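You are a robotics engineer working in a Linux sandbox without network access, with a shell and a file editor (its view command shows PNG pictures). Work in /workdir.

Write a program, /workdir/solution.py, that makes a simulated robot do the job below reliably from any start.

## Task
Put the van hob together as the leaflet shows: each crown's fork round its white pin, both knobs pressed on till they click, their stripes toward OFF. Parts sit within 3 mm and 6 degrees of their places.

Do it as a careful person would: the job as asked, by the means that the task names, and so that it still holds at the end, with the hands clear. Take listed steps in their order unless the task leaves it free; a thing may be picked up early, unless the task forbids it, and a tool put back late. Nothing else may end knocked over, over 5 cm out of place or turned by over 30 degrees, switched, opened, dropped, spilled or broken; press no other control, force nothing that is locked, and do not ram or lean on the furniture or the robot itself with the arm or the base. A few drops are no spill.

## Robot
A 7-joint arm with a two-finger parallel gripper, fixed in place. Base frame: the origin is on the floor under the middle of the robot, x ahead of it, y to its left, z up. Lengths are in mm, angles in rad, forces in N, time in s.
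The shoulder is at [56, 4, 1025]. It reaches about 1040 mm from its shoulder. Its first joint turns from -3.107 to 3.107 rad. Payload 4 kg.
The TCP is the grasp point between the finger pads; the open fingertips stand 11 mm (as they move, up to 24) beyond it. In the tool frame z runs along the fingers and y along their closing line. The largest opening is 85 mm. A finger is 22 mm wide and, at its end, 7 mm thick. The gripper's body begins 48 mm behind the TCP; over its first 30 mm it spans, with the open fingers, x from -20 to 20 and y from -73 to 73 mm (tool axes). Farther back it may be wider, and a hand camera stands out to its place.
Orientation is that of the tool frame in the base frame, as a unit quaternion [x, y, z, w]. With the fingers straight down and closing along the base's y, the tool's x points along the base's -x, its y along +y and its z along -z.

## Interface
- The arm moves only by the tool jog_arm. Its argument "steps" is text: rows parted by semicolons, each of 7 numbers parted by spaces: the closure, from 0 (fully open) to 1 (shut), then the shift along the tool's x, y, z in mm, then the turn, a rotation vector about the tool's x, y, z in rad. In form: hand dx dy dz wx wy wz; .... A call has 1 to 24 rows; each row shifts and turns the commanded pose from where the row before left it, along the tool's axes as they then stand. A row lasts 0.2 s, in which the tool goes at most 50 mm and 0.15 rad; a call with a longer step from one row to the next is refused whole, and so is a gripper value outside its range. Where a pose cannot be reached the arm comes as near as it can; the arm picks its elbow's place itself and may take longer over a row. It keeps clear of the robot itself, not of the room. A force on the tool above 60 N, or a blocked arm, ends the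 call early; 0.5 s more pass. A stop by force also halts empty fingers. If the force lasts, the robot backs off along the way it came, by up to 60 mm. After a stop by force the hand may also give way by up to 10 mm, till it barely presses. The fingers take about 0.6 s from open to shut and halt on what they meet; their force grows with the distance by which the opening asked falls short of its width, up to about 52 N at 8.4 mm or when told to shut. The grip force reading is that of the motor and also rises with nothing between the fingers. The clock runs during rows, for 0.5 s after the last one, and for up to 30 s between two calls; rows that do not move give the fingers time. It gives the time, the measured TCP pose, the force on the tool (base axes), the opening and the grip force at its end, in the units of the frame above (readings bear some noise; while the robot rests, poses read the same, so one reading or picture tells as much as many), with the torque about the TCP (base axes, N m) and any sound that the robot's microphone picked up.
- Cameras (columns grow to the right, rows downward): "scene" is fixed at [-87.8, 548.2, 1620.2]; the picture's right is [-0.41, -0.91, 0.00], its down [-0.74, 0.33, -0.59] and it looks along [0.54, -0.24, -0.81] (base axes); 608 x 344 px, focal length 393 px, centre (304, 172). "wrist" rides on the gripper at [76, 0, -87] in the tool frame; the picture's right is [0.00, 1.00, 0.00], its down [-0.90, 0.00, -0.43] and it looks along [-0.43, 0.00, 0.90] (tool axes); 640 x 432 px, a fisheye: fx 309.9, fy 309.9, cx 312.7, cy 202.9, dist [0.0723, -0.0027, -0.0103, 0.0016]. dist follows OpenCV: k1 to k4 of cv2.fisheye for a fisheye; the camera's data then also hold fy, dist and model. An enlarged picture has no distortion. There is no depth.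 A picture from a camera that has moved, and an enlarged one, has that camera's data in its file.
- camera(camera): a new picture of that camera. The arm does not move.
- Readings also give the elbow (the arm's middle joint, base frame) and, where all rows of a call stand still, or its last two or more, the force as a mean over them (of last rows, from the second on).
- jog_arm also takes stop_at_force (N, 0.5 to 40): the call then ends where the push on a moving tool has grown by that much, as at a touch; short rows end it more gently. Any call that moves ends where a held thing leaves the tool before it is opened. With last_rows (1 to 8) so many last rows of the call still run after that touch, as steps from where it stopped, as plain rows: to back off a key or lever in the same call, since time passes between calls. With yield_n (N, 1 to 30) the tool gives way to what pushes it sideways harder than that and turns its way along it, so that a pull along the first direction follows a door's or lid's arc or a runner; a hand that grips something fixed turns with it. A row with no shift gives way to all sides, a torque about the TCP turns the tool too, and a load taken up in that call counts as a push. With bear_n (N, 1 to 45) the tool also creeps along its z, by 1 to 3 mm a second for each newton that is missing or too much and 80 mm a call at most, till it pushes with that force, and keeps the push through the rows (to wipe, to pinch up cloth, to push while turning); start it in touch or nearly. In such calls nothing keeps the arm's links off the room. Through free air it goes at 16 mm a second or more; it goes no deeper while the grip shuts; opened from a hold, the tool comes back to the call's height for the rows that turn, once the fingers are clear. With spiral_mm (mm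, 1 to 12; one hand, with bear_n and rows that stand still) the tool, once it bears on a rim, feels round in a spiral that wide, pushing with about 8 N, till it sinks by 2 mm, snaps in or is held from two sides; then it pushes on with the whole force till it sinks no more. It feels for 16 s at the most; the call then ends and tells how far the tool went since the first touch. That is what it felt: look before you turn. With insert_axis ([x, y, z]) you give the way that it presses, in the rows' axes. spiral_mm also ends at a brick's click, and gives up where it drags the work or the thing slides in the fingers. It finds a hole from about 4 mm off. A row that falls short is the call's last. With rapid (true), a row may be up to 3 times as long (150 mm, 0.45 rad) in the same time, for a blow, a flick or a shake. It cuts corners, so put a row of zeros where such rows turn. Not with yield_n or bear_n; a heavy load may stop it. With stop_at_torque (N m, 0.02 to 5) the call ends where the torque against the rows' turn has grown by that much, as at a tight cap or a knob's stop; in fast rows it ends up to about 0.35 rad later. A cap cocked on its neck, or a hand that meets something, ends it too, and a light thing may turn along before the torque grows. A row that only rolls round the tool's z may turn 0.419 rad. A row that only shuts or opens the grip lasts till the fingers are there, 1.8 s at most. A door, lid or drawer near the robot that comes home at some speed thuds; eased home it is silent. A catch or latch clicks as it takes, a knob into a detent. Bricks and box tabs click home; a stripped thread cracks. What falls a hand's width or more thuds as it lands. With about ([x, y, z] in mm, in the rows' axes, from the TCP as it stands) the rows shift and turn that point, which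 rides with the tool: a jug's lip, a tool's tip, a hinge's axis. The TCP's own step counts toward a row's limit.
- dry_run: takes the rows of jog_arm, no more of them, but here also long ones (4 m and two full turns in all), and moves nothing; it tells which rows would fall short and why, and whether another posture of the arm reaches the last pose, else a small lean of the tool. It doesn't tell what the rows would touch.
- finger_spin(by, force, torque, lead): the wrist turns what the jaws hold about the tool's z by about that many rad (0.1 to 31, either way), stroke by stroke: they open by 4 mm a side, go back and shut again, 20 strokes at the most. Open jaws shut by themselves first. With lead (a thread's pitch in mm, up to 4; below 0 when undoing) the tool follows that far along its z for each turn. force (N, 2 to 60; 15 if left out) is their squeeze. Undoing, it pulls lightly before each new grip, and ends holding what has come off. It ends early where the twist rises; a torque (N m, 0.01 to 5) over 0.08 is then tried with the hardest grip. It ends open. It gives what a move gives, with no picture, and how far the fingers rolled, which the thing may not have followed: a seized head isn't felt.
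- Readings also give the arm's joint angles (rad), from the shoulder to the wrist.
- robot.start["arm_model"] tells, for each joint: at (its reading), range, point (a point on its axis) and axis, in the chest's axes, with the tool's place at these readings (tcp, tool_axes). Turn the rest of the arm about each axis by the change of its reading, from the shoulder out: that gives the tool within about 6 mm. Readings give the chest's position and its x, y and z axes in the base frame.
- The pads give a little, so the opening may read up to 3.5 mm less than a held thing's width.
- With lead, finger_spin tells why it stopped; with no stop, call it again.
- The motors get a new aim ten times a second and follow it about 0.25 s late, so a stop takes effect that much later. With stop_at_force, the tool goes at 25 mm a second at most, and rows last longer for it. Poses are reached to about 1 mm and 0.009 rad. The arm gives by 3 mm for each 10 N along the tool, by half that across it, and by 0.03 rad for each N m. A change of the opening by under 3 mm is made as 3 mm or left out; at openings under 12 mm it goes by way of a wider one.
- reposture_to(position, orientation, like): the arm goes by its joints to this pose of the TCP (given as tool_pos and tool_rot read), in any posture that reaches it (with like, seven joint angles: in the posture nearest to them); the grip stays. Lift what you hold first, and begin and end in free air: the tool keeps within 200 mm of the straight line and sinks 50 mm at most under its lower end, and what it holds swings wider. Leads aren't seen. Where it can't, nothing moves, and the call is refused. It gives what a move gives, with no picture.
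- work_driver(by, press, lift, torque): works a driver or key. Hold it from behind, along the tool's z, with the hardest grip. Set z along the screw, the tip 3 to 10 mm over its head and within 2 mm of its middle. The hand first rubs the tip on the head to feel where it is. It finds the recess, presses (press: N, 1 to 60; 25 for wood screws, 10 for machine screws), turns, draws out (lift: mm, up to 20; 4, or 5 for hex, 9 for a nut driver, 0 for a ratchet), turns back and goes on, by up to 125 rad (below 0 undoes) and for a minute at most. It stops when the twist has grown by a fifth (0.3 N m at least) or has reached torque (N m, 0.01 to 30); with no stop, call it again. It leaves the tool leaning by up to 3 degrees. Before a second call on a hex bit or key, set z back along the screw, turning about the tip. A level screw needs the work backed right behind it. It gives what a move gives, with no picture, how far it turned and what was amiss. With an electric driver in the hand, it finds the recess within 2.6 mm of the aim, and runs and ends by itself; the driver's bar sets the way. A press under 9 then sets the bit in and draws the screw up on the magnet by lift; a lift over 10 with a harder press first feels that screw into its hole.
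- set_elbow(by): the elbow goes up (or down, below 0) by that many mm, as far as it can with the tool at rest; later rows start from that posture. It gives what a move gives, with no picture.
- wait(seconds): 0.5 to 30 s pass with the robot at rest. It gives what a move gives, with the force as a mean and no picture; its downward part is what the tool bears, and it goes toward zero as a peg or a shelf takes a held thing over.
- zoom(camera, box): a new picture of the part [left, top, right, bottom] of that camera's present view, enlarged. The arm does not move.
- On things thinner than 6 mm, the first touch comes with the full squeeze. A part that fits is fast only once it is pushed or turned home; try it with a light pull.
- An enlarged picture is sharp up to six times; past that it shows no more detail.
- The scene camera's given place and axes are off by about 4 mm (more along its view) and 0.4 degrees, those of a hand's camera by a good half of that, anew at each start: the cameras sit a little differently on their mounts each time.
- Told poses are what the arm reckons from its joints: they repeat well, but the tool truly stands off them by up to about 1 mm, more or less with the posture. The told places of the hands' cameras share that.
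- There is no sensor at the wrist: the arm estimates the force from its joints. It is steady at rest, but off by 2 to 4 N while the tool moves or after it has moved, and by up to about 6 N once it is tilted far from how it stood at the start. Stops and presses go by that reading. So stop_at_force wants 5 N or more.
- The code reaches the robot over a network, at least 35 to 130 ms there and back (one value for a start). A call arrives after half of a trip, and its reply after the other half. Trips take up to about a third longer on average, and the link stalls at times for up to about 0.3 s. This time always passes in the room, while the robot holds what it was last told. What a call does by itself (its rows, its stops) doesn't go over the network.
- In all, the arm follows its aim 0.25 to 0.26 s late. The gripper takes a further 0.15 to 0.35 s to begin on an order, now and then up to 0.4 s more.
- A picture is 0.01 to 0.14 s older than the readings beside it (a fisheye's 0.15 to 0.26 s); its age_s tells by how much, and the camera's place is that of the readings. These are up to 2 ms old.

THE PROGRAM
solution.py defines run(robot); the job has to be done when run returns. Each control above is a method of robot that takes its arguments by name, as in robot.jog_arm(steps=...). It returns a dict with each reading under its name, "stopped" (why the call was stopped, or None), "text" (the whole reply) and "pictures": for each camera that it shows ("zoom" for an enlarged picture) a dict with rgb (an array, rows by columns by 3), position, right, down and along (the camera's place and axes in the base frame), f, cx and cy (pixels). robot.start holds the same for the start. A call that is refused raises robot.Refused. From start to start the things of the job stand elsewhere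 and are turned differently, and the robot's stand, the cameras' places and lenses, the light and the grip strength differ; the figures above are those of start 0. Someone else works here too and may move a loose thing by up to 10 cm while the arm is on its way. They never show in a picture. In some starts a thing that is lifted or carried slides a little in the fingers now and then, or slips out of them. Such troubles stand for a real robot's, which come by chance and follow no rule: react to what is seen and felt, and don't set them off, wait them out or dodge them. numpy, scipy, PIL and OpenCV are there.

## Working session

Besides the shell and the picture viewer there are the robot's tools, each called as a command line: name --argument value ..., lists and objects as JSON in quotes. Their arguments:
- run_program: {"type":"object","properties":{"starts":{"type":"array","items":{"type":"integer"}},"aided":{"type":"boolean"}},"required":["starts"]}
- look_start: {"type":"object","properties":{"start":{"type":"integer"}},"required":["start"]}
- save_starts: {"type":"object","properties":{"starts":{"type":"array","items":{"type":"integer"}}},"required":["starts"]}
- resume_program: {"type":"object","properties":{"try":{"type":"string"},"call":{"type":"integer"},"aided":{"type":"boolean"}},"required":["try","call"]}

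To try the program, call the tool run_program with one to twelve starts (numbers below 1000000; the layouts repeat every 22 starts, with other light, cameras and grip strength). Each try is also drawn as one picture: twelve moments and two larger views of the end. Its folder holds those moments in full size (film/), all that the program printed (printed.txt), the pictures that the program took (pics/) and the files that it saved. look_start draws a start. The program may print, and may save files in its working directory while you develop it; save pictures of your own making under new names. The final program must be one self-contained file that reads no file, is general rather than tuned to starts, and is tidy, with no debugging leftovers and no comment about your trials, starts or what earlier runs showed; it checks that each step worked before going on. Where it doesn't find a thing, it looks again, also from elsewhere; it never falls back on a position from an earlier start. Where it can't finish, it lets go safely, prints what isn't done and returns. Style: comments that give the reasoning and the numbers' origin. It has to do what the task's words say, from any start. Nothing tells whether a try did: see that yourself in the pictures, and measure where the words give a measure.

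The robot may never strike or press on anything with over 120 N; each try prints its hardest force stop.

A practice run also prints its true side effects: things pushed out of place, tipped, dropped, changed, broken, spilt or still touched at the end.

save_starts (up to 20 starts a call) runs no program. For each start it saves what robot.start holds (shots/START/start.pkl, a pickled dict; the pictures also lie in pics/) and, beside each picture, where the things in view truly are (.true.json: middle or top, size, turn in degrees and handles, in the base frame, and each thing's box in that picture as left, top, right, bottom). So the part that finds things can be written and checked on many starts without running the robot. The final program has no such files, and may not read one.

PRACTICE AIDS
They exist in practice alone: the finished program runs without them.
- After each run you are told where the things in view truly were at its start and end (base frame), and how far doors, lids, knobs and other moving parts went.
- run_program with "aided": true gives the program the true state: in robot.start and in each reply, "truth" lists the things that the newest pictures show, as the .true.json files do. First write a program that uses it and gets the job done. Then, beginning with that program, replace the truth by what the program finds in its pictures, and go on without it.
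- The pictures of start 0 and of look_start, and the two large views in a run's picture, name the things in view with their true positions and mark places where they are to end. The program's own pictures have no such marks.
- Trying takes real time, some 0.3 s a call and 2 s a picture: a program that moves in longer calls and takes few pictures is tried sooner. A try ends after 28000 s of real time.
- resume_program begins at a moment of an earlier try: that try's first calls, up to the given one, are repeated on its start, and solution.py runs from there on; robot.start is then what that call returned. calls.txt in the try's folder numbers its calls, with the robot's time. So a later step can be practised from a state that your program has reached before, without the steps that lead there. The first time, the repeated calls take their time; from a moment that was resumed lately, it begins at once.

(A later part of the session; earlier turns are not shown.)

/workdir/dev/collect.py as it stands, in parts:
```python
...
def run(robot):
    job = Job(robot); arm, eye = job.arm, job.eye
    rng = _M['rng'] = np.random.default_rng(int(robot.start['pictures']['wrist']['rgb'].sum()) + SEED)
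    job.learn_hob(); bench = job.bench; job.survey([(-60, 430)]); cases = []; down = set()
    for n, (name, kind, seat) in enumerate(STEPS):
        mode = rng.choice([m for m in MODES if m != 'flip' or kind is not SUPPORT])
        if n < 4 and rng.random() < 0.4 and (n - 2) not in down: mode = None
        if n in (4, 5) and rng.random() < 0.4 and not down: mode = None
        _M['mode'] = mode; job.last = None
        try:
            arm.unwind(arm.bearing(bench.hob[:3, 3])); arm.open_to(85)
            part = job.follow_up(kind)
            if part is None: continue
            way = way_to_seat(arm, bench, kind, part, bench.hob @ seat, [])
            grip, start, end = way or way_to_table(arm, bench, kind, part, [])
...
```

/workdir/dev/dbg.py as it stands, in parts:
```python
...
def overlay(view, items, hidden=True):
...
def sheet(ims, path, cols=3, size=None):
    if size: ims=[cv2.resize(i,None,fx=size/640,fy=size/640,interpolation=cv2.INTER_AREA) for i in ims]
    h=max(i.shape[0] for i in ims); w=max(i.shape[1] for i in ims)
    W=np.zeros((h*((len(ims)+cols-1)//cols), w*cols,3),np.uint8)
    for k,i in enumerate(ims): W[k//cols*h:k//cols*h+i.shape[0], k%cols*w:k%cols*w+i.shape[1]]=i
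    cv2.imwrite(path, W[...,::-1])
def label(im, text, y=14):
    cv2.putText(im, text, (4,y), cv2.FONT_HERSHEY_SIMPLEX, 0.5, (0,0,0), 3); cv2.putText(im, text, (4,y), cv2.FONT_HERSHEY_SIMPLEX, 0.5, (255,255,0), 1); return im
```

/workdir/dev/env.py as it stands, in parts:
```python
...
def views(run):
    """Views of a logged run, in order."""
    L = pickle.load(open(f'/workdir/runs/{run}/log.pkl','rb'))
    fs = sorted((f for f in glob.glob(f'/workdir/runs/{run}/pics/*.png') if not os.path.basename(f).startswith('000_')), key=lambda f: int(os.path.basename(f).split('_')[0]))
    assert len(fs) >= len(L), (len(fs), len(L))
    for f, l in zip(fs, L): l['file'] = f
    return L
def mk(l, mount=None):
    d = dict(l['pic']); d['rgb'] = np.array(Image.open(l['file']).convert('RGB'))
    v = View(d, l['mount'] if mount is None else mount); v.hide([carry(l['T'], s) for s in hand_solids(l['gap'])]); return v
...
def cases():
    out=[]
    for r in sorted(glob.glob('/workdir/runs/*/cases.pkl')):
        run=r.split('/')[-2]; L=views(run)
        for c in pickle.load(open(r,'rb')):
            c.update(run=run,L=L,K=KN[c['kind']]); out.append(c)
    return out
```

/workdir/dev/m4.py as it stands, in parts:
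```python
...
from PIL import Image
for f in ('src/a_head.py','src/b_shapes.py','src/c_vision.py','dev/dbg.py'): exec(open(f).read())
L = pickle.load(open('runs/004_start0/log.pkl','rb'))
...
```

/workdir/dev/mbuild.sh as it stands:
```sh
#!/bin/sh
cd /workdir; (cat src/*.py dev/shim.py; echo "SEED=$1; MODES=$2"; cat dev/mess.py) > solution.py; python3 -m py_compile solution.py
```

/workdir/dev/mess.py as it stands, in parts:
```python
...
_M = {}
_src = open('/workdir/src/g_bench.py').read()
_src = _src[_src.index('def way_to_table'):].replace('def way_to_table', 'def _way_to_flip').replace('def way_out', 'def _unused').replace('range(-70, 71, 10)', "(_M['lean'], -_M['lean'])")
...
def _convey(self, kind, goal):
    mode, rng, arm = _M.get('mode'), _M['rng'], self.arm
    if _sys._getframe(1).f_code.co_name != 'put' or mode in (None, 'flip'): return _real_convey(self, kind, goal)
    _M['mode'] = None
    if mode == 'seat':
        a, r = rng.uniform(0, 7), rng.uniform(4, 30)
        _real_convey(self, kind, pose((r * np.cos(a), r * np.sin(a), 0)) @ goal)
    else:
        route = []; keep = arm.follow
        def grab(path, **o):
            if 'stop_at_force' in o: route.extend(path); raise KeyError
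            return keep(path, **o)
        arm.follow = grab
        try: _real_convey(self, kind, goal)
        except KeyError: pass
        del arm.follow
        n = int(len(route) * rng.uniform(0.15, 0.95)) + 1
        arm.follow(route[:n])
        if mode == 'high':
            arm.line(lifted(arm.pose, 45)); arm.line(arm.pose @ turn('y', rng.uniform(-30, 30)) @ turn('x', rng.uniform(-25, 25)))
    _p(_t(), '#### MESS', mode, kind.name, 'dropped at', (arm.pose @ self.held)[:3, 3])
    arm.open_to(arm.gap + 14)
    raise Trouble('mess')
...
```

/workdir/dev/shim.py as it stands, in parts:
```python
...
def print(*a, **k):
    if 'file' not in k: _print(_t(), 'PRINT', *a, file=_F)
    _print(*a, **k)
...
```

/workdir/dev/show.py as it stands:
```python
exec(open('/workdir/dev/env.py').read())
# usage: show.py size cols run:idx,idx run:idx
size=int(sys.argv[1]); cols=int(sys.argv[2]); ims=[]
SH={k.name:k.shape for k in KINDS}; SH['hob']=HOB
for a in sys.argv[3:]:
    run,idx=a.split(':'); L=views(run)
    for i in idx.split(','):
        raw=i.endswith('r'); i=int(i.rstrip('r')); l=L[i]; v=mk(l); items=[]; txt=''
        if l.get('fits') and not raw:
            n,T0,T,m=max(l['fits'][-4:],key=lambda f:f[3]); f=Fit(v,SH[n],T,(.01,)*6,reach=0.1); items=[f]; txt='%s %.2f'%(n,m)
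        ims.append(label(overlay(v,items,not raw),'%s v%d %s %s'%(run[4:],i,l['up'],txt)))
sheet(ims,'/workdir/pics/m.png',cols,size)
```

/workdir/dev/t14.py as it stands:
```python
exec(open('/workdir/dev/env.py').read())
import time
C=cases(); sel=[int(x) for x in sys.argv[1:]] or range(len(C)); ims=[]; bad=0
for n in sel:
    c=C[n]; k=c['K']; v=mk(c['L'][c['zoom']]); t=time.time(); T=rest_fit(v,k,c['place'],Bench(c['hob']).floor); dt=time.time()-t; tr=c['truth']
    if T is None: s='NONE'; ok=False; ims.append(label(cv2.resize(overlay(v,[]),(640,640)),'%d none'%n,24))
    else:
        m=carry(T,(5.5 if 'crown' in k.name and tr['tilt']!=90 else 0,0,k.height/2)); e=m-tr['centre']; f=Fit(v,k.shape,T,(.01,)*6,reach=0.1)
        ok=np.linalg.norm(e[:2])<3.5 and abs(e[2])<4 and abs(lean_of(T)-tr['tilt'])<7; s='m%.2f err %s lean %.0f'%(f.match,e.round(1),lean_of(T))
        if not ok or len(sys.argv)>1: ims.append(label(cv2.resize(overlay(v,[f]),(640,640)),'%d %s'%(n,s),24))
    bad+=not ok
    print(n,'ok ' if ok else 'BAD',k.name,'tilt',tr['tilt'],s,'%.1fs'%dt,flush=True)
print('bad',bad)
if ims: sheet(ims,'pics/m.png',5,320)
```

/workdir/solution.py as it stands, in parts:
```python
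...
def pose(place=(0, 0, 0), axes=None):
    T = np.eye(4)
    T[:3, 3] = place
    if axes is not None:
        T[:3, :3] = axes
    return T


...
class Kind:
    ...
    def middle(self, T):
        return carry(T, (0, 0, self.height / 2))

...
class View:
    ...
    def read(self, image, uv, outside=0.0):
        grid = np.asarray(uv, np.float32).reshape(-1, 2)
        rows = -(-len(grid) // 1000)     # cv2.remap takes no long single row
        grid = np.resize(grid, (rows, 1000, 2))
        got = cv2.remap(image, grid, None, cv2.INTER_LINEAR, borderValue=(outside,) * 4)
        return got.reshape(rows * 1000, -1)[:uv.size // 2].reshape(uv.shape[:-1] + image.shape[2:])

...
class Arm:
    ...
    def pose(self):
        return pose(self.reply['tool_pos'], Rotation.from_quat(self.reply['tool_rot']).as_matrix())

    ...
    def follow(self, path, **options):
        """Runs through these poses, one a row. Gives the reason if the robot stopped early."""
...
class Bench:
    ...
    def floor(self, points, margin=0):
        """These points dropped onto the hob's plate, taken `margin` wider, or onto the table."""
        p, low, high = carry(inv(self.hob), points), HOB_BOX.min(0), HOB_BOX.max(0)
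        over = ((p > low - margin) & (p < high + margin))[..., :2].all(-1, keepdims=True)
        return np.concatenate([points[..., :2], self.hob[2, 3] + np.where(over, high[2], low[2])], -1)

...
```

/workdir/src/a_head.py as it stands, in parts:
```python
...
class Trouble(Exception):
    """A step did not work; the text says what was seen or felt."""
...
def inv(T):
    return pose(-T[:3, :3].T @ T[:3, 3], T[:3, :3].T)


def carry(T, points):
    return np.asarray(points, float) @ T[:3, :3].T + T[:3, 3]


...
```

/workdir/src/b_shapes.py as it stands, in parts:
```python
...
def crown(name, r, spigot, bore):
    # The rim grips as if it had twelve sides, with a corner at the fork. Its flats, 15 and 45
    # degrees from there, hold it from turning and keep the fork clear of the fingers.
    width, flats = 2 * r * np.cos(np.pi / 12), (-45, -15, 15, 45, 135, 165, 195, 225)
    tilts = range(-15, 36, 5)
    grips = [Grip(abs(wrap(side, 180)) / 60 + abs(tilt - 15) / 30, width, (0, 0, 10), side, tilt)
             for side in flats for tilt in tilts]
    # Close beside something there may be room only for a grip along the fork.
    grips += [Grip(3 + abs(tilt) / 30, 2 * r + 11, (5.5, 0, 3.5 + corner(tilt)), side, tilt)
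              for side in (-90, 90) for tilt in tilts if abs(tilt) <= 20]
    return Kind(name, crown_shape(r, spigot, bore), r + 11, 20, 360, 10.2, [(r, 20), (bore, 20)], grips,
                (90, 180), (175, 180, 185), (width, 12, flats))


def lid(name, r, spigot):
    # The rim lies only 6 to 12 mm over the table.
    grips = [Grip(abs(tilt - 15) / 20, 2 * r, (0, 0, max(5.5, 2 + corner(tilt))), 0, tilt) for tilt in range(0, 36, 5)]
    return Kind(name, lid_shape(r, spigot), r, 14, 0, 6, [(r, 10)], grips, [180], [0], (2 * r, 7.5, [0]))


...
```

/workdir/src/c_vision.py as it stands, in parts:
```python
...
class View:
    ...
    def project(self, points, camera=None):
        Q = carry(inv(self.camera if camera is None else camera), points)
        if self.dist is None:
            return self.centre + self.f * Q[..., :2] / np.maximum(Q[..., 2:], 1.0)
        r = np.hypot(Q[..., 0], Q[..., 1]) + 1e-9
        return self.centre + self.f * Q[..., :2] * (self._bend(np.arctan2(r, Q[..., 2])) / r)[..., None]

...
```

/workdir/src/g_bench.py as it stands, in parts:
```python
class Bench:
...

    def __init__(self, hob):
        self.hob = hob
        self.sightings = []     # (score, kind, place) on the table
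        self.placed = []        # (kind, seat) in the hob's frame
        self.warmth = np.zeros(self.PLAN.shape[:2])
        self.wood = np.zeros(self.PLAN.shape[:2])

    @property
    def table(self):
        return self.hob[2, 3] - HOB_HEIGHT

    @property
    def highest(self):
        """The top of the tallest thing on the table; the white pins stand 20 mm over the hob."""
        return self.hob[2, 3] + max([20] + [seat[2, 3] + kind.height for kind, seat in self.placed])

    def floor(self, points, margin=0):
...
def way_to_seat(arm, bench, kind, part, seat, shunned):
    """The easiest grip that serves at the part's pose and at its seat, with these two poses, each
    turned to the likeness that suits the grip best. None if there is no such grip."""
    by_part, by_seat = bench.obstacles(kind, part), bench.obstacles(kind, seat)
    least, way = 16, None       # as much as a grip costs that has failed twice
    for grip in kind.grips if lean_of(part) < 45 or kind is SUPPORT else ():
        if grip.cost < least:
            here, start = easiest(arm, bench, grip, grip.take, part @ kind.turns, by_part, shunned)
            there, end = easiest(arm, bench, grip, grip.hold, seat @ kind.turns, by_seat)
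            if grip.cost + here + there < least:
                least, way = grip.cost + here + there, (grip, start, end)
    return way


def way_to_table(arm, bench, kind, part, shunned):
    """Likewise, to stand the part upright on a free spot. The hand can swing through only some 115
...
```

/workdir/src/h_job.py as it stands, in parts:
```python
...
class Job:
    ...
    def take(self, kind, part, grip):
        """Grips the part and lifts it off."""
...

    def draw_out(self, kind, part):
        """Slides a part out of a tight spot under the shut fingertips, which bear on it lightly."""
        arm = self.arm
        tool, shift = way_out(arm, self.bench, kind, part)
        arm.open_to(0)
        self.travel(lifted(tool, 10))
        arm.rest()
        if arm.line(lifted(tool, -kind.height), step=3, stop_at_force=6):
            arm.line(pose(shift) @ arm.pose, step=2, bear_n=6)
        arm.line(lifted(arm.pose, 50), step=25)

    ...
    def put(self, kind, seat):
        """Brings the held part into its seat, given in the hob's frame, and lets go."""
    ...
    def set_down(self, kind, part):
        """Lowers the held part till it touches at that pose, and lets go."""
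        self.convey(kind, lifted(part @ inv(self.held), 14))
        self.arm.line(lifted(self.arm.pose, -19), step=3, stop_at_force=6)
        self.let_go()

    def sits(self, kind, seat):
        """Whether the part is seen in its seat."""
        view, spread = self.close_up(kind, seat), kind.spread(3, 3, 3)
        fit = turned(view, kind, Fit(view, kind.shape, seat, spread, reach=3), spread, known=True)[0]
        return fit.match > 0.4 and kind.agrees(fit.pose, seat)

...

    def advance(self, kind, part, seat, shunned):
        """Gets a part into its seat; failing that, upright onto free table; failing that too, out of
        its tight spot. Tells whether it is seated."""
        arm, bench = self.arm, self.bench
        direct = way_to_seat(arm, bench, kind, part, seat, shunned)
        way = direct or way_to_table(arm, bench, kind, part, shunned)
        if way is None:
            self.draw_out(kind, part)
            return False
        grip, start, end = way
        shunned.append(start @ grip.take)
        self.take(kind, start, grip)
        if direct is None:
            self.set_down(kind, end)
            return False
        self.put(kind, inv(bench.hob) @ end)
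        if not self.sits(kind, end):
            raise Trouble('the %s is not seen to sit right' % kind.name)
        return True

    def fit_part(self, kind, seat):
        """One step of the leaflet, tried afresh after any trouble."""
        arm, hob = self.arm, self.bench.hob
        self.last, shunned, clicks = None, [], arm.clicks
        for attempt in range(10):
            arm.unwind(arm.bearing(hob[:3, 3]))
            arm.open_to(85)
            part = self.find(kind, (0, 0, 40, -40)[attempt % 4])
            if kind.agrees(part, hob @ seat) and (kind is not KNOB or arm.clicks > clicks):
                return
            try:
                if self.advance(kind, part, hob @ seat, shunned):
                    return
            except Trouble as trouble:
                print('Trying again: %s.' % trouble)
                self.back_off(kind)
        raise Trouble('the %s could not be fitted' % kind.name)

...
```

```bash
cd /workdir && grep -v "see_\|convey\|lower\|sits" runs/017_start14/dev.txt | cut -c1-200
```

```text
 268.1 survey small lid:0.75(690,-21) large lid:0.72(212,445) knob:0.62(345,425) pan support:0.61(343,616) knob:0.59(787,-35) pan support:0.50(909,170) knob:0.32(248,699) knob:0.32(301,199) knob:0.31(
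 278.7 fallen_sightings v4 round [382. 329. 740.]: (374,317) (346,421) (266,245) (514,377) (294,217) (406,297) (234,441) cpu 8
 288.1 rest_fit small crown v5 at (374,317,740) [m0.12 t0.34 l0][m0.75 t0.63 l38] -> (379.3 326.1 748.3 y-23.0 l37.8)
 288.1 way_out (370.6 313.7 802.6 y45.0 l170.0) [-15.   -25.98   0.  ]
 300.6    call jog_arm stopped in row 10: touch |  F [-1.0, 0.6, 2.3] gap 0.0 at [371.1, 313.8, 794.2]
 305.9 draw_out done [357.8 289.5 827.3]
 317.3 fallen_sightings v6 round [376. 321. 740.]: (344,420) (376,324) (276,228) (500,368) (288,220) (232,440) (340,404) cpu 19
 327.7 rest_fit small crown v7 at (376,324,740) [m0.53 t0.23 l0][m0.54 t0.22 l2] -> None
 335.1 rest_fit small crown v8 at (276,228,740) [m0.12 t0.18 l0][m0.27 t0.06 l77] -> None
 342.1 rest_fit small crown v9 at (500,368,782) [m0.09 t0.19 l0][m0.28 t0.18 l51] -> None
 349.2 rest_fit small crown v10 at (288,220,740) [m0.11 t0.18 l0][m0.29 t0.05 l77] -> None
 356.6 rest_fit small crown v11 at (340,404,740) [m0.04 t0.03 l0][m0.30 t0.15 l89] -> None
 363.1 rest_fit small crown v12 at (408,292,740) [m0.08 t0.28 l0][m0.25 t0.11 l95] -> None
 369.6 rest_fit small crown v13 at (344,420,740) [m0.11 t0.02 l0][m0.23 t0.02 l28] -> None
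 376.0 rest_fit small crown v14 at (232,440,740) [m0.10 t0.02 l0][m0.25 t0.03 l36] -> None
 400.5 survey small lid:0.74(690,-21) large lid:0.73(211,446) knob:0.61(345,425) knob:0.60(787,-35) pan support:0.60(343,616) pan support:0.51(909,170) knob:0.34(248,699) knob:0.31(401,99) knob:0.31(7
 408.8 rest_fit small crown v21 at (692,-22,740) [m0.70 t0.01 l0][m0.71 t0.01 l8] -> None
 448.2 survey small lid:0.72(690,-21) large lid:0.71(211,446) pan support:0.68(343,616) knob:0.58(787,-35) pan support:0.56(910,168) knob:0.51(344,427)
 455.1 rest_fit small crown v31 at (690,-24,740) [m0.70 t0.01 l0][m0.70 t0.01 l0] -> None
 462.5 fallen_sightings v32 round [467. 198. 740.]: (379,325) (339,145) (339,169) (535,165) (487,213) (499,201) (379,129) cpu 68
 472.3 rest_fit small crown v33 at (379,325,740) [m0.54 t0.22 l0][m0.54 t0.23 l1] -> None
 479.0 rest_fit small crown v34 at (339,169,740) [m0.11 t0.17 l0][m0.19 t0.03 l80] -> None
 486.8 rest_fit small crown v35 at (535,165,740) [m0.07 t0.21 l0][m0.22 t0.01 l89] -> None
 494.1 rest_fit small crown v36 at (487,213,740) [m0.07 t0.22 l0][m0.19 t0.01 l89] -> None
 499.7 rest_fit small crown v37 at (499,201,740) [m0.05 t0.14 l0][m0.14 t0.01 l89] -> None
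 506.1 rest_fit small crown v38 at (379,129,740) [m0.12 t0.10 l0][m0.23 t0.13 l88] -> None
 512.7 rest_fit small crown v39 at (419,281,740) [m0.04 t0.12 l0][m0.17 t0.11 l95] -> None
 519.0 rest_fit small crown v40 at (471,229,740) [m0.04 t0.14 l0][m0.21 t0.01 l95] -> None
 525.2 fallen_sightings v41 round [325. 339. 740.]: (377,326) (345,418) (237,242) (349,430) (217,450) (257,254) (397,302) cpu 104
 533.8 rest_fit small crown v42 at (377,326,740) [m0.54 t0.22 l0][m0.23 t0.31 l26] -> None
 540.5 rest_fit small crown v43 at (257,254,740) [m0.07 t0.15 l0][m0.28 t0.07 l78] -> None
 547.1 rest_fit small crown v44 at (397,302,740) [m0.08 t0.25 l0][m0.24 t0.19 l94] -> None
 553.6 rest_fit small crown v45 at (381,398,740) [m0.11 t0.31 l0][m0.24 t0.00 l85] -> None
 560.0 rest_fit small crown v46 at (345,418,740) [m0.10 t0.02 l0][m0.22 t0.02 l26] -> None
 566.2 rest_fit small crown v47 at (349,430,740) [m0.11 t0.02 l0][m0.22 t0.02 l27] -> None
 572.2 rest_fit small crown v48 at (217,450,740) [m0.11 t0.02 l0][m0.24 t0.03 l37] -> None
 579.4 rest_fit small crown v49 at (213,426,740) [m0.10 t0.01 l0][m0.25 t0.03 l35] -> None
 588.8 fallen_sightings v50 round [609.  57. 740.]: (689,-19) (473,20) (625,112) (561,140) (497,204) (641,196) (685,132) cpu 142
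 599.0 rest_fit small crown v51 at (473,20,740) [m0.10 t0.04 l0][m0.24 t0.02 l82] -> None
 606.3 rest_fit small crown v52 at (625,112,782) [m0.13 t0.28 l0][m0.27 t0.10 l90] -> None
 612.7 rest_fit small crown v53 at (561,140,740) [m0.06 t0.13 l0][m0.18 t0.01 l83] -> None
 618.9 rest_fit small crown v54 at (497,204,740) [m0.07 t0.21 l0][m0.20 t0.01 l89] -> None
 625.5 rest_fit small crown v55 at (641,196,782) [m0.05 t0.16 l0][m0.07 t0.12 l87] -> None
 632.3 rest_fit small crown v56 at (685,132,740) [m0.06 t0.08 l0][m0.20 t0.01 l86] -> None
 637.5 rest_fit small crown v57 at (709,156,740) [m0.07 t0.07 l0][m0.18 t0.00 l86] -> None
 643.5 rest_fit small crown v58 at (689,-19,740) [m0.70 t0.01 l0][m0.70 t0.01 l1] -> None
 654.5 fallen_sightings v59 round [183. 480. 740.]: (299,587) (115,351) (331,423) (159,351) (215,451) (211,439) (87,343) cpu 177
 664.5 rest_fit small crown v60 at (299,587,740) [m0.10 t0.08 l0][m0.14 t0.11 l9] -> None
 671.6 rest_fit small crown v61 at (159,351,740) [m0.08 t0.14 l0][m0.33 t0.02 l81] -> None
 678.1 rest_fit small crown v62 at (331,423,740) [m0.11 t0.02 l0][m0.23 t0.01 l28] -> None
 684.3 rest_fit small crown v63 at (215,451,740) [m0.11 t0.02 l0][m0.25 t0.03 l40] -> None
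 690.0 rest_fit small crown v64 at (211,439,740) [m0.10 t0.01 l0][m0.24 t0.03 l39] -> None
 700.3 fallen_sightings v65 round [751. -84. 740.]: (691,-24) (783,-40) cpu 201
 710.2 rest_fit small crown v66 at (691,-24,740) [m0.71 t0.01 l0][m0.69 t0.01 l9] -> None
 716.7 rest_fit small crown v67 at (783,-40,740) [m0.10 t0.02 l0][m0.23 t0.03 l29] -> None
 724.4 fallen_sightings v68 round [601. 333. 782.]: (693,436) (649,404) (529,384) (741,384) (693,360) (461,216) (625,428) cpu 214
 733.4 rest_fit small crown v69 at (693,436,740) [m0.09 t0.36 l0][m0.26 t0.13 l92] -> None
 740.6 rest_fit small crown v70 at (649,404,740) [m0.04 t0.03 l0][m0.19 t0.01 l89] -> None
 747.0 rest_fit small crown v71 at (741,384,740) [m0.13 t0.29 l0][m0.27 t0.06 l95] -> None
 752.8 rest_fit small crown v72 at (693,360,740) [m0.04 t0.04 l0][m0.19 t0.01 l89] -> None
 759.8 rest_fit small crown v73 at (461,216,740) [m0.04 t0.04 l0][m0.19 t0.01 l90] -> None
 767.5 rest_fit small crown v74 at (625,428,740) [m0.04 t0.14 l0][m0.19 t0.01 l89] -> None
 773.6 rest_fit small crown v75 at (657,480,740) [m0.12 t0.31 l0][m0.27 t0.07 l101] -> None
 781.6 rest_fit small crown v76 at (513,184,740) [m0.06 t0.21 l0][m0.19 t0.01 l88] -> None
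 788.3 fallen_sightings v77 round [459. 474. 740.]: (551,597) (355,425) (391,605) (323,585) (379,325) (351,561) (583,473) cpu 250
 798.0 rest_fit small crown v78 at (551,597,740) [m0.13 t0.39 l0][m0.26 t0.02 l98] -> None
 804.3 rest_fit small crown v79 at (391,605,740) [m0.14 t0.15 l0][m0.26 t0.09 l84] -> None
 810.0 rest_fit small crown v80 at (323,585,740) [m0.15 t0.13 l0][m0.23 t0.03 l82] -> None
 816.8 rest_fit small crown v81 at (379,325,740) [m0.54 t0.22 l0][m0.53 t0.22 l1] -> None
 824.0 rest_fit small crown v82 at (351,561,740) [m0.13 t0.11 l0][m0.28 t0.06 l90] -> None
 830.9 rest_fit small crown v83 at (583,473,740) [m0.04 t0.10 l0][m0.17 t0.01 l89] -> None
 837.1 rest_fit small crown v84 at (463,477,740) [m0.07 t0.22 l0][m0.20 t0.01 l89] -> None
 843.0 rest_fit small crown v85 at (355,425,740) [m0.11 t0.02 l0][m0.19 t0.01 l31] -> None
 851.7 fallen_sightings v86 round [743. 192. 740.]: (859,159) (859,183) (891,99) (783,335) (751,239) (651,243) (763,291) cpu 284
 861.1 rest_fit small crown v87 at (859,159,740) [m0.12 t0.10 l0][m0.28 t0.03 l80] -> None
 866.7 rest_fit small crown v88 at (859,183,740) [m0.12 t0.10 l0][m0.25 t0.08 l94] -> None
 872.8 rest_fit small crown v89 at (891,99,740) [m0.07 t0.12 l0][m0.19 t0.08 l47] -> None
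 880.5 rest_fit small crown v90 at (783,335,740) [m0.10 t0.35 l0][m0.17 t0.06 l89] -> None
 887.3 rest_fit small crown v91 at (751,239,782) [m0.10 t0.11 l0][m0.26 t0.10 l83] -> None
 893.2 rest_fit small crown v92 at (651,243,782) [m0.09 t0.04 l0][m0.19 t0.05 l30] -> None
 899.2 rest_fit small crown v93 at (763,291,740) [m0.04 t0.05 l0][m0.18 t0.00 l89] -> None
 905.4 rest_fit small crown v94 at (719,167,740) [m0.08 t0.30 l0][m0.21 t0.00 l88] -> None
 913.7 fallen_sightings v95 round [317. 614. 740.]: (297,610) (305,654) (337,570) (377,578) (373,654) (213,466) (385,594) cpu 317
 921.8 rest_fit small crown v96 at (297,610,740) [m0.12 t0.13 l0][m0.25 t0.10 l84] -> None
 927.0 rest_fit small crown v97 at (305,654,740) [m0.06 t0.06 l0][m0.20 t0.04 l100] -> None
 933.1 rest_fit small crown v98 at (337,570,740) [m0.06 t0.09 l0][m0.23 t0.09 l85] -> None
 939.6 rest_fit small crown v99 at (377,578,740) [m0.07 t0.06 l0][m0.21 t0.06 l101] -> None
 945.2 rest_fit small crown v100 at (373,654,740) [m0.16 t0.13 l0][m0.14 t0.13 l27] -> None
 952.2 rest_fit small crown v101 at (213,466,740) [m0.09 t0.01 l0][m0.25 t0.03 l38] -> None
 959.4 rest_fit small crown v102 at (385,594,740) [m0.12 t0.12 l0][m0.20 t0.03 l100] -> None
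 965.5 rest_fit small crown v103 at (465,482,740) [m0.05 t0.15 l0][m0.25 t0.00 l85] -> None
 974.1 fallen_sightings v104 round [885.  51. 740.]: (1017,114) (873,198) (785,-33) (981,186) (741,198) (905,118) (849,166) cpu 349
 984.0 rest_fit small crown v105 at (1017,114,740) [m0.07 t0.18 l0][m0.23 t0.09 l92] -> None
 992.6 rest_fit small crown v106 at (873,198,740) [m0.10 t0.06 l0][m0.21 t0.03 l101] -> None
 999.2 rest_fit small crown v107 at (981,186,740) [m0.09 t0.27 l0][m0.16 t0.12 l91] -> None
1005.5 rest_fit small crown v108 at (741,198,740) [m0.07 t0.26 l0][m0.25 t0.01 l85] -> None
1012.2 rest_fit small crown v109 at (905,118,740) [m0.10 t0.07 l0][m0.18 t0.11 l41] -> None
1019.2 rest_fit small crown v110 at (849,166,740) [m0.06 t0.22 l0][m0.23 t0.06 l86] -> None
1025.7 rest_fit small crown v111 at (953,198,740) [m0.09 t0.13 l0][m0.21 t0.10 l101] -> None
1033.3 rest_fit small crown v112 at (785,-33,740) [m0.11 t0.02 l0][m0.21 t0.03 l29] -> None
1033.3 TROUBLE in fit_part no small crown is to be seen
```

```bash
cd /workdir && python3 dev/show.py 400 4 017_start14:5r,7r,33,42r
```

```text
(no output)
```

View /workdir/pics/m.png

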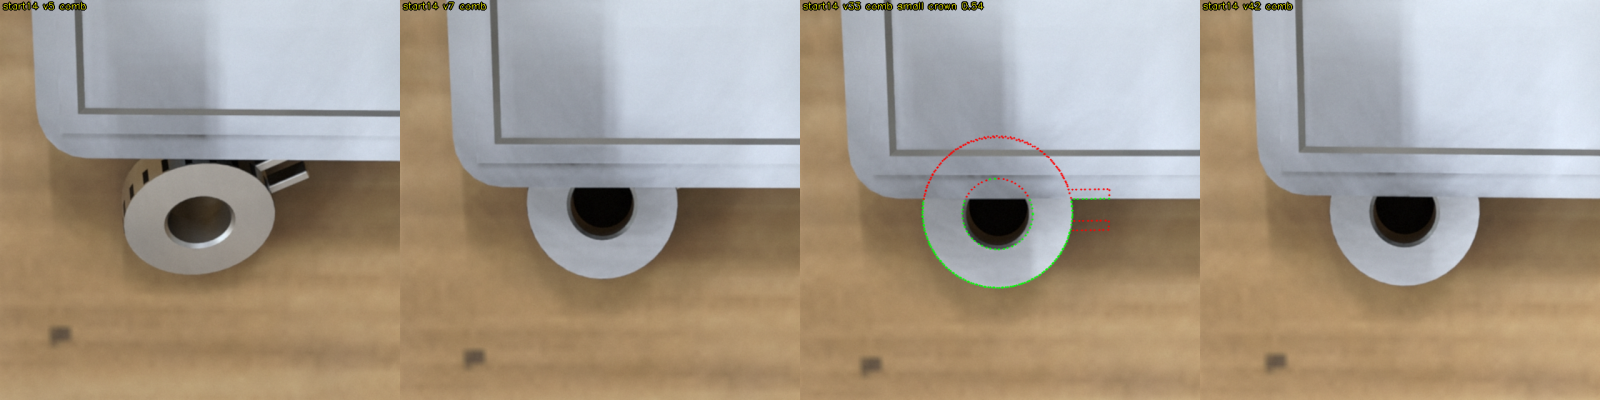

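```bash
cd /workdir && python3 - <<'E'
def sub(f, a, b):
    s=open(f).read(); assert s.count(a)==1,(f,a,s.count(a)); open(f,'w').write(s.replace(a,b))
sub('dev/mess.py', """        arm.follow(route[:n])
""", """        if mode == 'edge':
            fine = [A * (1 - s) + B * s for A, B in zip(route, route[1:]) for s in (0, .25, .5, .75)]
            d = rng.uniform(-2, 0.7 * kind.radius)
            n = next(k for k, T in enumerate(fine) if self.bench.floor(kind.middle(T @ self.held), d)[2] > self.bench.table + 20)
            route = route[:n // 4 + 1] + [pose(fine[n][:3, 3], route[n // 4][:3, :3])]; n = len(route)
        arm.follow(route[:n])
""")
sub('dev/collect.py', "if n < 4 and rng.random() < 0.4 and (n - 2) not in down: mode = None", "if 'edge' not in MODES and n < 4 and rng.random() < 0.4 and (n - 2) not in down: mode = None")
E
dev/mbuild.sh 5 "['edge']" && cat dev/collect.py >> solution.py
```

```text
(no output)
```

run_program --starts '[0,2,3,6]' --aided true

```text
start 0: the program ran to its end; ended at 477 s after 330 calls; force stops 0; side effects: none; picture: runs/018_start0/film.png
truly, at the start (base frame, mm): large burner crown middle [602.0, 24.0, 750.0], turned 28.0 degrees; large burner lid middle [188.0, 468.0, 747.0], turned -75.0 degrees; small burner crown middle [283.0, 399.0, 750.0], turned -70.0 degrees; small burner lid middle [672.0, -47.0, 747.0], turned -128.0 degrees; pan support middle [346.0, 580.0, 764.0], turned -128.0 degrees; pan support middle [812.0, 105.0, 764.0], turned 37.0 degrees; hob knob middle [435.0, 168.0, 753.0], turned -82.0 degrees; hob knob middle [742.0, 6.0, 753.0], turned 80.0 degrees
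truly, at the end (base frame, mm):

start 2: the program ran to its end; ended at 547 s after 357 calls; force stops 0; side effects: none; picture: runs/018_start2/film.png
truly, at the start (base frame, mm): large burner crown middle [743.0, -29.0, 750.0], turned 134.0 degrees; large burner lid middle [478.0, 159.0, 747.0], turned -13.0 degrees; small burner crown middle [236.0, 366.0, 750.0], turned 173.0 degrees; small burner lid middle [791.0, -125.0, 747.0], turned -14.0 degrees; pan support middle [501.0, 558.0, 764.0], turned -56.0 degrees; pan support middle [869.0, 54.0, 764.0], turned 54.0 degrees; hob knob middle [411.0, 393.0, 753.0], turned 68.0 degrees; hob knob middle [579.0, 36.0, 753.0], turned 96.0 degrees; van hob middle [640.0, 230.0, 771.0], turned -45.0 degrees
truly, at the end (base frame, mm): large burner crown middle [768.0, -26.0, 750.0], turned -85.0 degrees; large burner lid middle [515.0, 97.0, 747.0], turned -14.0 degrees; small burner crown middle [409.0, 296.0, 750.0], turned -137.0 degrees; small burner lid middle [783.0, 26.0, 747.0], turned 29.0 degrees; pan support middle [537.0, 419.0, 784.0], turned -57.0 degrees; pan support middle [824.0, 104.0, 784.0], turned 46.0 degrees; hob knob middle [465.0, 361.0, 757.0], turned 13.0 degrees; hob knob middle [624.0, 53.0, 757.0], turned 162.0 degrees; van hob middle [640.0, 230.0, 771.0], turned -45.0 degrees; hob leaflet middle [908.0, 323.0, 873.0], turned -41.0 degrees

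start 3: the program ran to its end; ended at 502 s after 349 calls; force stops 0; side effects: none; picture: runs/018_start3/film.png
truly, at the start (base frame, mm): large burner crown middle [401.0, 206.0, 750.0], turned -58.0 degrees; large burner lid middle [322.0, 475.0, 747.0], turned 122.0 degrees; small burner crown middle [283.0, 329.0, 750.0], turned 9.0 degrees; small burner lid middle [727.0, -55.0, 747.0], turned -126.0 degrees; pan support middle [412.0, 594.0, 764.0], turned 72.0 degrees; pan support middle [832.0, 134.0, 764.0], turned -13.0 degrees; hob knob middle [347.0, 269.0, 753.0], turned -35.0 degrees; hob knob middle [593.0, 63.0, 753.0], turned -37.0 degrees; terminal thumb nut middle [168.0, 610.0, 751.0], turned -45.0 degrees; terminal thumb nut middle [129.0, 649.0, 751.0], turned -45.0 degrees; terminal thumb nut middle [211.0, 652.0, 751.0], turned -45.0 degrees; terminal thumb nut middle [171.0, 692.0, 751.0], turned -45.0 degrees; copper cell link middle [71.0, 707.0, 746.0], turned -49.0 degrees; terminal thumb nut middle [253.0, 694.0, 751.0], turned -45.0 degrees; terminal thumb nut middle [213.0, 734.0, 751.0], turned -45.0 degrees; copper cell link middle [113.0, 750.0, 746.0], turned -44.0 degrees
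truly, at the end (base frame, mm):

start 6: the program ran to its end; ended at 528 s after 367 calls; force stops 0; side effects: none; picture: runs/018_start6/film.png
truly, at the start (base frame, mm): large burner crown middle [675.0, -47.0, 750.0], turned -56.0 degrees; large burner lid middle [349.0, 403.0, 747.0], turned -133.0 degrees; small burner crown middle [285.0, 356.0, 750.0], turned 120.0 degrees; small burner lid middle [541.0, 36.0, 747.0], turned -91.0 degrees; pan support middle [462.0, 591.0, 764.0], turned 92.0 degrees; pan support middle [872.0, 35.0, 764.0], turned 138.0 degrees; hob knob middle [227.0, 393.0, 753.0], turned -94.0 degrees; hob knob middle [794.0, -84.0, 753.0], turned 95.0 degrees; terminal thumb nut middle [168.0, 539.0, 751.0], turned -45.0 degrees; terminal thumb nut middle [211.0, 581.0, 751.0], turned -45.0 degrees; terminal thumb nut middle [129.0, 578.0, 751.0], turned -45.0 degrees; terminal thumb nut middle [171.0, 621.0, 751.0], turned -45.0 degrees; terminal thumb nut middle [253.0, 624.0, 751.0], turned -45.0 degrees; terminal thumb nut middle [214.0, 663.0, 751.0], turned -45.0 degrees; copper cell link middle [71.0, 636.0, 746.0], turned -49.0 degrees; copper cell link middle [113.0, 679.0, 746.0], turned -44.0 degrees
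truly, at the end (base frame, mm):
```

```bash
cd /workdir && cat > dev/t24.py <<'E'
exec(open('/workdir/dev/env.py').read())
ims=[]; seen=set()
for n,c in enumerate(cases()):
    if not c['run'].startswith(sys.argv[1]): continue
    key=(c['run'],tuple(np.round(c['last'])))
    if key in seen: continue
    seen.add(key); k=c['K']; tr=c['truth']; p=carry(inv(c['hob']),tr['centre']); out=max(abs(p[0])-190,-135-p[1],p[1]-85)
    l=carry(inv(c['hob']),c['last']); 
    print(n,c['run'],k.name,c['mode'],'let go at %.0f'%max(abs(l[0])-190,-135-l[1]),'-> outside by %.0f'%out,'z %.0f tilt'%p[2],tr['tilt'])
    ims.append(label(cv2.resize(overlay(mk(c['L'][c['zoom']]),[],False),(240,240)),'%d'%n))
sheet(ims,'pics/m.png',8)
E
python3 dev/t24.py 018
```

```text
72 018_start0 small crown edge let go at 3 -> outside by 58 z -34 tilt 180
74 018_start2 small lid edge let go at 14 -> outside by 56 z -37 tilt 180
76 018_start2 pan support edge let go at 4 -> outside by 30 z -0 tilt 27
78 018_start2 pan support edge let go at 6 -> outside by 15 z 0 tilt 26
80 018_start2 knob edge let go at 8 -> outside by 26 z -27 tilt 90
82 018_start2 knob edge let go at 4 -> outside by 28 z -27 tilt 90
84 018_start6 large crown edge let go at 12 -> outside by 20 z -22 tilt 42
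86 018_start6 small crown edge let go at 3 -> outside by 18 z -32 tilt 0
88 018_start6 large lid edge let go at 8 -> outside by 47 z -34 tilt 6
```

View /workdir/pics/m.png

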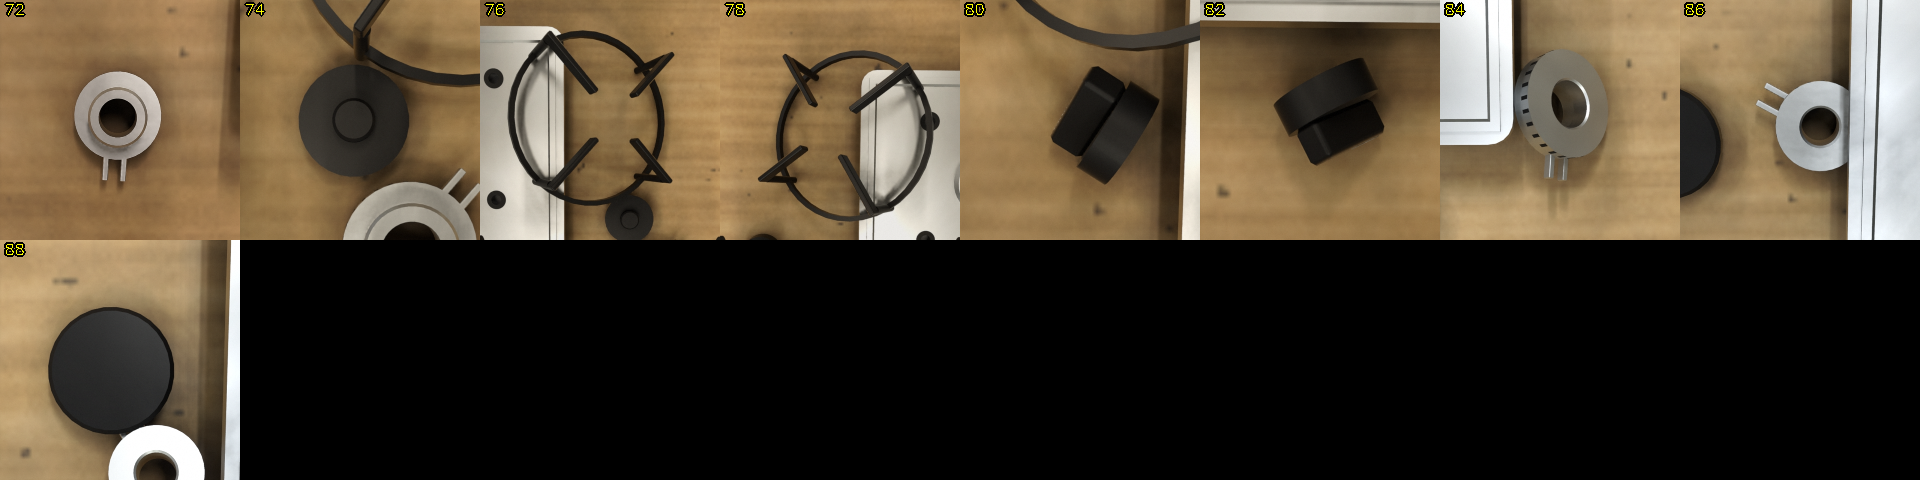

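```bash
cd /workdir && grep -h "MESS\|TROUBLE\|FAILED\|EXC\|None" runs/018_start3/dev.txt runs/018_start0/dev.txt | cut -c1-170; ls runs/018_start3; python3 - <<'E'
exec(open('/workdir/dev/env.py').read())
for run in ('018_start3','018_start0'):
    L=views(run)
    print(run,[(i,l['tag'],l['truth'] and len(l['truth'])) for i,l in enumerate(L) if l['tag']=='run'])
E
```

```text
  72.2 #### MESS edge large crown dropped at [445.89 267.1  798.51]
 128.5 #### MESS edge small crown dropped at [353.88 340.1  794.05]
 182.5 #### MESS edge large lid dropped at [414.19 433.31 794.62]
 241.3 #### MESS edge small lid dropped at [681.94 133.4  794.6 ]
 304.6 #### MESS edge pan support dropped at [758.11 168.62 793.88]
 363.8 #### MESS edge pan support dropped at [447.7  479.79 792.9 ]
 422.4 #### MESS edge knob dropped at [483.39 224.81 793.37]
 481.0 #### MESS edge knob dropped at [477.7  236.35 793.68]
  62.0 TROUBLE in take the large crown is not where it was
 101.9 #### MESS edge small crown dropped at [364.87 368.79 795.12]
 166.0 #### MESS edge large lid dropped at [402.3  411.11 794.46]
 220.4 #### MESS edge small lid dropped at [633.33  78.85 795.4 ]
 281.2 #### MESS edge pan support dropped at [724.28 188.96 794.83]
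 343.9 #### MESS edge pan support dropped at [455.13 468.87 794.77]
 399.0 #### MESS edge knob dropped at [467.97 235.74 795.68]
 454.5 #### MESS edge knob dropped at [644.24 110.46 795.55]
calls.txt
dev.txt
film
film.png
log.pkl
pics
printed.txt
solution.py
018_start3 [(13, 'run', []), (14, 'run', []), (19, 'run', []), (20, 'run', []), (25, 'run', []), (26, 'run', []), (31, 'run', []), (32, 'run', []), (37, 'run', []), (38, 'run', []), (43, 'run', []), (44, 'run', []), (49, 'run', []), (50, 'run', []), (55, 'run', []), (56, 'run', [])]
018_start0 [(16, 'run', 13), (17, 'run', 16), (18, 'run', 15), (19, 'run', 16), (24, 'run', []), (25, 'run', []), (30, 'run', []), (31, 'run', []), (36, 'run', []), (37, 'run', []), (42, 'run', []), (43, 'run', []), (48, 'run', []), (49, 'run', []), (54, 'run', []), (55, 'run', [])]
```

```bash
cd /workdir && python3 - <<'E'
exec(open('/workdir/dev/env.py').read())
ims=[]
for run in ('018_start3','018_start0','018_start6','018_start2'):
    L=views(run); txt=open('runs/%s/dev.txt'%run).read()
    for m in re.finditer(r'([\d.]+) #### MESS edge (.*) dropped at \[(.*)\]',txt):
        t=float(m.group(1)); p=np.array(m.group(3).split(),float); p[2]=750
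        l=next(l for l in L if l['t']>t and l['tag']=='run'); v=mk(l); u=v.project(p)
        im=cv2.getRectSubPix(np.clip(v.rgb,0,255).astype(np.uint8),(150,150),tuple(map(float,u)))
        ims.append(label(cv2.resize(im,(220,220),interpolation=cv2.INTER_CUBIC),'%s %s'%(run[9:],m.group(2))))
sheet(ims,'pics/m.png',8)
E
```

```text
(no output)
```

View /workdir/pics/m.png

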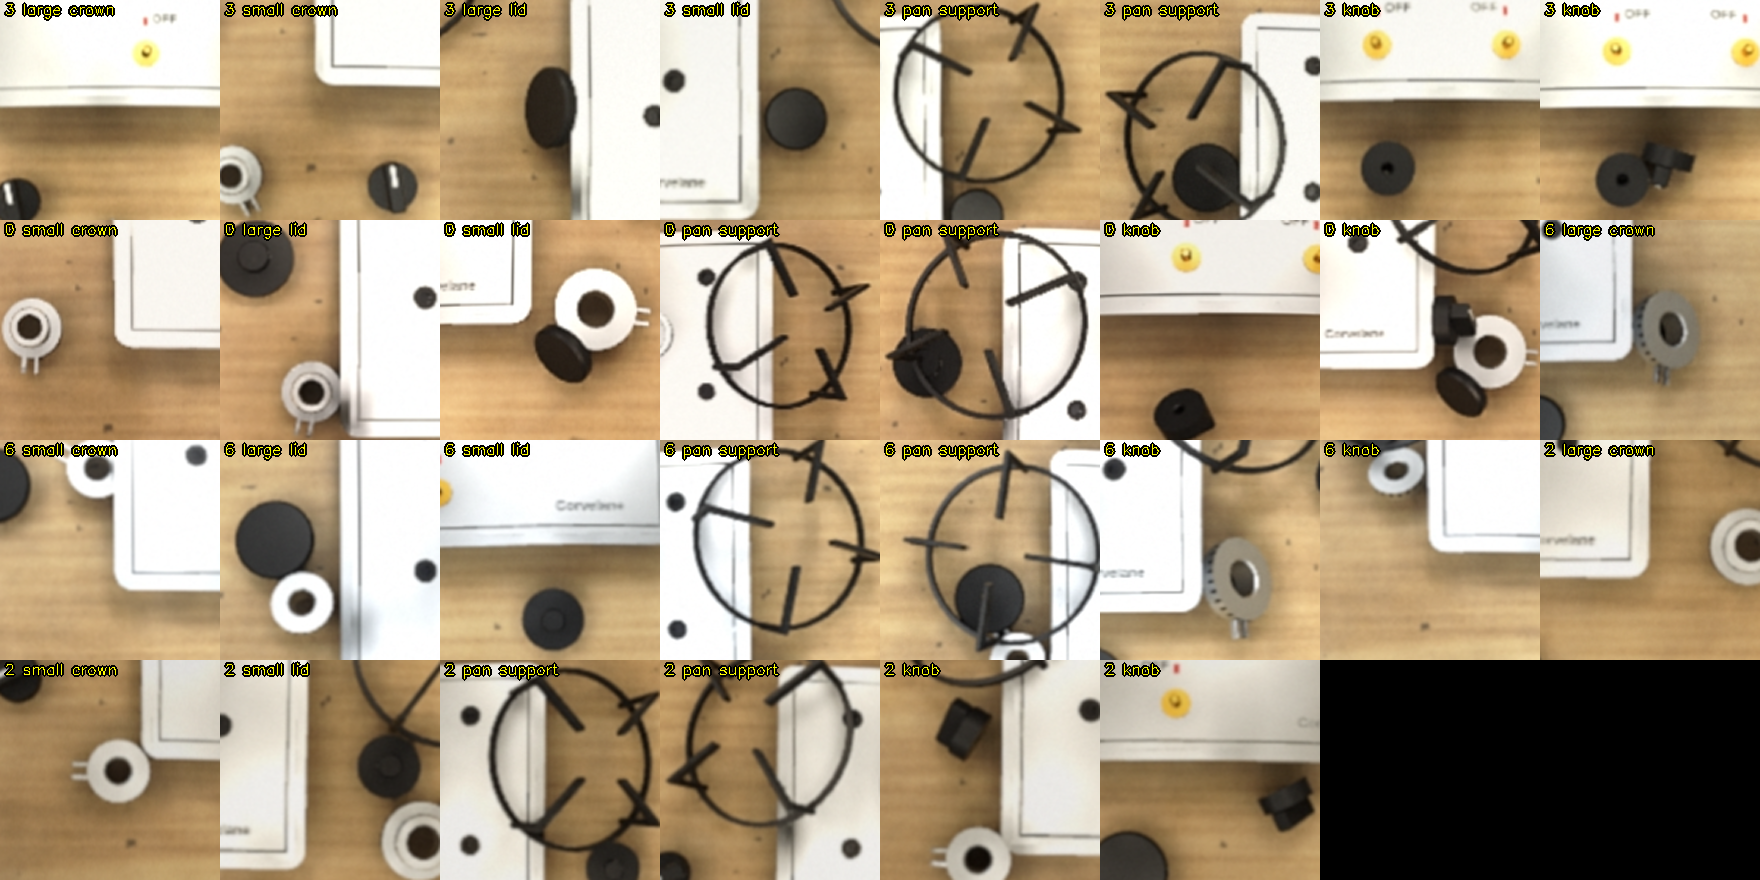

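```bash
cd /workdir && python3 - <<'E'
def sub(f, a, b):
    s=open(f).read(); assert s.count(a)==1,(f,a,s.count(a)); open(f,'w').write(s.replace(a,b))
s=open('src/g_bench.py').read(); s=s[:s.index("    return way\n\n\ndef way_out")]+"""    if way is None:
        raise Trouble('no grip reaches the %s' % kind.name)
    return way
"""; open('src/g_bench.py','w').write(s)
s=open('src/h_job.py').read(); s=s[:s.index("    def draw_out")]+s[s.index("    @property\n    def holding"):]
a=s.index("    def advance"); b=s.index("    def fit_part")
s=s[:a]+'''    def advance(self, kind, part, seat, shunned):
        """Gets a part into its seat or, where no grip serves for that, upright onto free table.
        Tells whether it is seated."""
        arm, bench = self.arm, self.bench
        direct = way_to_seat(arm, bench, kind, part, seat, shunned)
        grip, start, end = direct or way_to_table(arm, bench, kind, part, shunned)
        shunned.append(start @ grip.take)
        self.take(kind, start, grip)
        if direct is None:
            self.set_down(kind, end)
            return False
        self.put(kind, inv(bench.hob) @ end)
        if not self.sits(kind, end):
            raise Trouble('the %s is not seen to sit right' % kind.name)
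        return True

'''+s[b:]
open('src/h_job.py','w').write(s)
sub('src/b_shapes.py', "(90, 180), (175, 180, 185)", "(45, 90, 135, 180), (175, 180, 185)")
sub('src/b_shapes.py', "grips, [180], [0], (2 * r, 7.5, [0]))", "grips,\n                (45, 65, 115, 135, 160, 180), [0], (2 * r, 7.5, [0]))")
s=open('dev/shim.py').read(); s='\n'.join(l for l in s.split('\n') if 'way_out' not in l and 'draw_out' not in l); open('dev/shim.py','w').write(s)
E
nproc; (python3 dev/t14.py > /tmp/t14.txt 2>&1 &) ; dev/mbuild.sh 6 "['edge']"; sleep 420; tail -25 /tmp/t14.txt; grep BAD /tmp/t14.txt
```

```text
2
62 ok  large lid tilt 0 m0.91 err [ 0.5 -0.5  0.5] lean 0 0.0s
63 ok  large lid tilt 0 m0.95 err [ 0.5 -0.9  0.8] lean 0 0.0s
64 ok  pan support tilt 0 m0.83 err [ 0.1 -0.5  0.8] lean 0 5.7s
65 ok  pan support tilt 0 m0.90 err [ 0.3 -0.4  1. ] lean 0 0.3s
66 ok  pan support tilt 0 m0.78 err [-0.1 -0.6  0.5] lean 0 5.2s
67 ok  pan support tilt 0 m0.85 err [-0.2 -1.2  0.6] lean 0 5.7s
68 ok  knob tilt 0 m0.95 err [-0.  -0.7  1.1] lean 0 0.3s
69 ok  knob tilt 0 m0.94 err [ 0.1 -0.9  1.4] lean 0 0.3s
70 ok  knob tilt 0 m0.93 err [ 0.1 -0.2  1.4] lean 0 0.3s
71 ok  knob tilt 0 m0.98 err [ 0.2 -0.2  1.1] lean 0 0.3s
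72 BAD small crown tilt 180 m0.83 err [-0.  -0.  -6.9] lean 0 5.1s
73 ok  small crown tilt 180 m0.92 err [ 0.2 -0.2  1.3] lean 179 4.9s
74 ok  small lid tilt 180 m0.92 err [0.4 1.6 1.7] lean 180 2.6s
75 ok  small lid tilt 180 m0.99 err [0.6 1.8 1.8] lean 179 2.6s
76 ok  pan support tilt 27 m0.63 err [0.5 1.3 1.9] lean 27 5.6s
77 ok  pan support tilt 27 m0.62 err [0.4 1.5 1.9] lean 27 5.7s
78 ok  pan support tilt 26 m0.70 err [0.3 1.6 1.7] lean 26 6.0s
79 ok  pan support tilt 26 m0.55 err [0.4 1.7 1.7] lean 26 6.0s
80 ok  knob tilt 90 m0.42 err [0.7 1.1 3. ] lean 90 7.2s
81 ok  knob tilt 90 m0.21 err [0.8 0.5 3.2] lean 89 7.6s
82 ok  knob tilt 90 m0.57 err [0.5 1.1 3. ] lean 91 7.2s
83 ok  knob tilt 90 m0.04 err [0.8 1.5 3. ] lean 90 7.3s
84 ok  large crown tilt 42 m0.65 err [-0.2 -1.5  0.3] lean 41 5.3s
85 ok  large crown tilt 42 m0.78 err [-0.2 -1.6  0.3] lean 42 5.6s
86 ok  small crown tilt 0 m0.79 err [ 1.2 -0.9  0.4] lean 0 5.5s
12 BAD small crown tilt 90 m0.84 err [-2.9  2.   4.6] lean 91 5.6s
13 BAD small crown tilt 90 m0.66 err [-2.4  1.8  4.7] lean 90 5.6s
14 BAD small crown tilt 90 m0.83 err [-4.5  2.6  4.5] lean 90 4.9s
15 BAD small crown tilt 90 m0.79 err [-4.4  2.9  4.6] lean 90 5.5s
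46 BAD large lid tilt 180 NONE 2.8s
72 BAD small crown tilt 180 m0.83 err [-0.  -0.  -6.9] lean 0 5.1s
```

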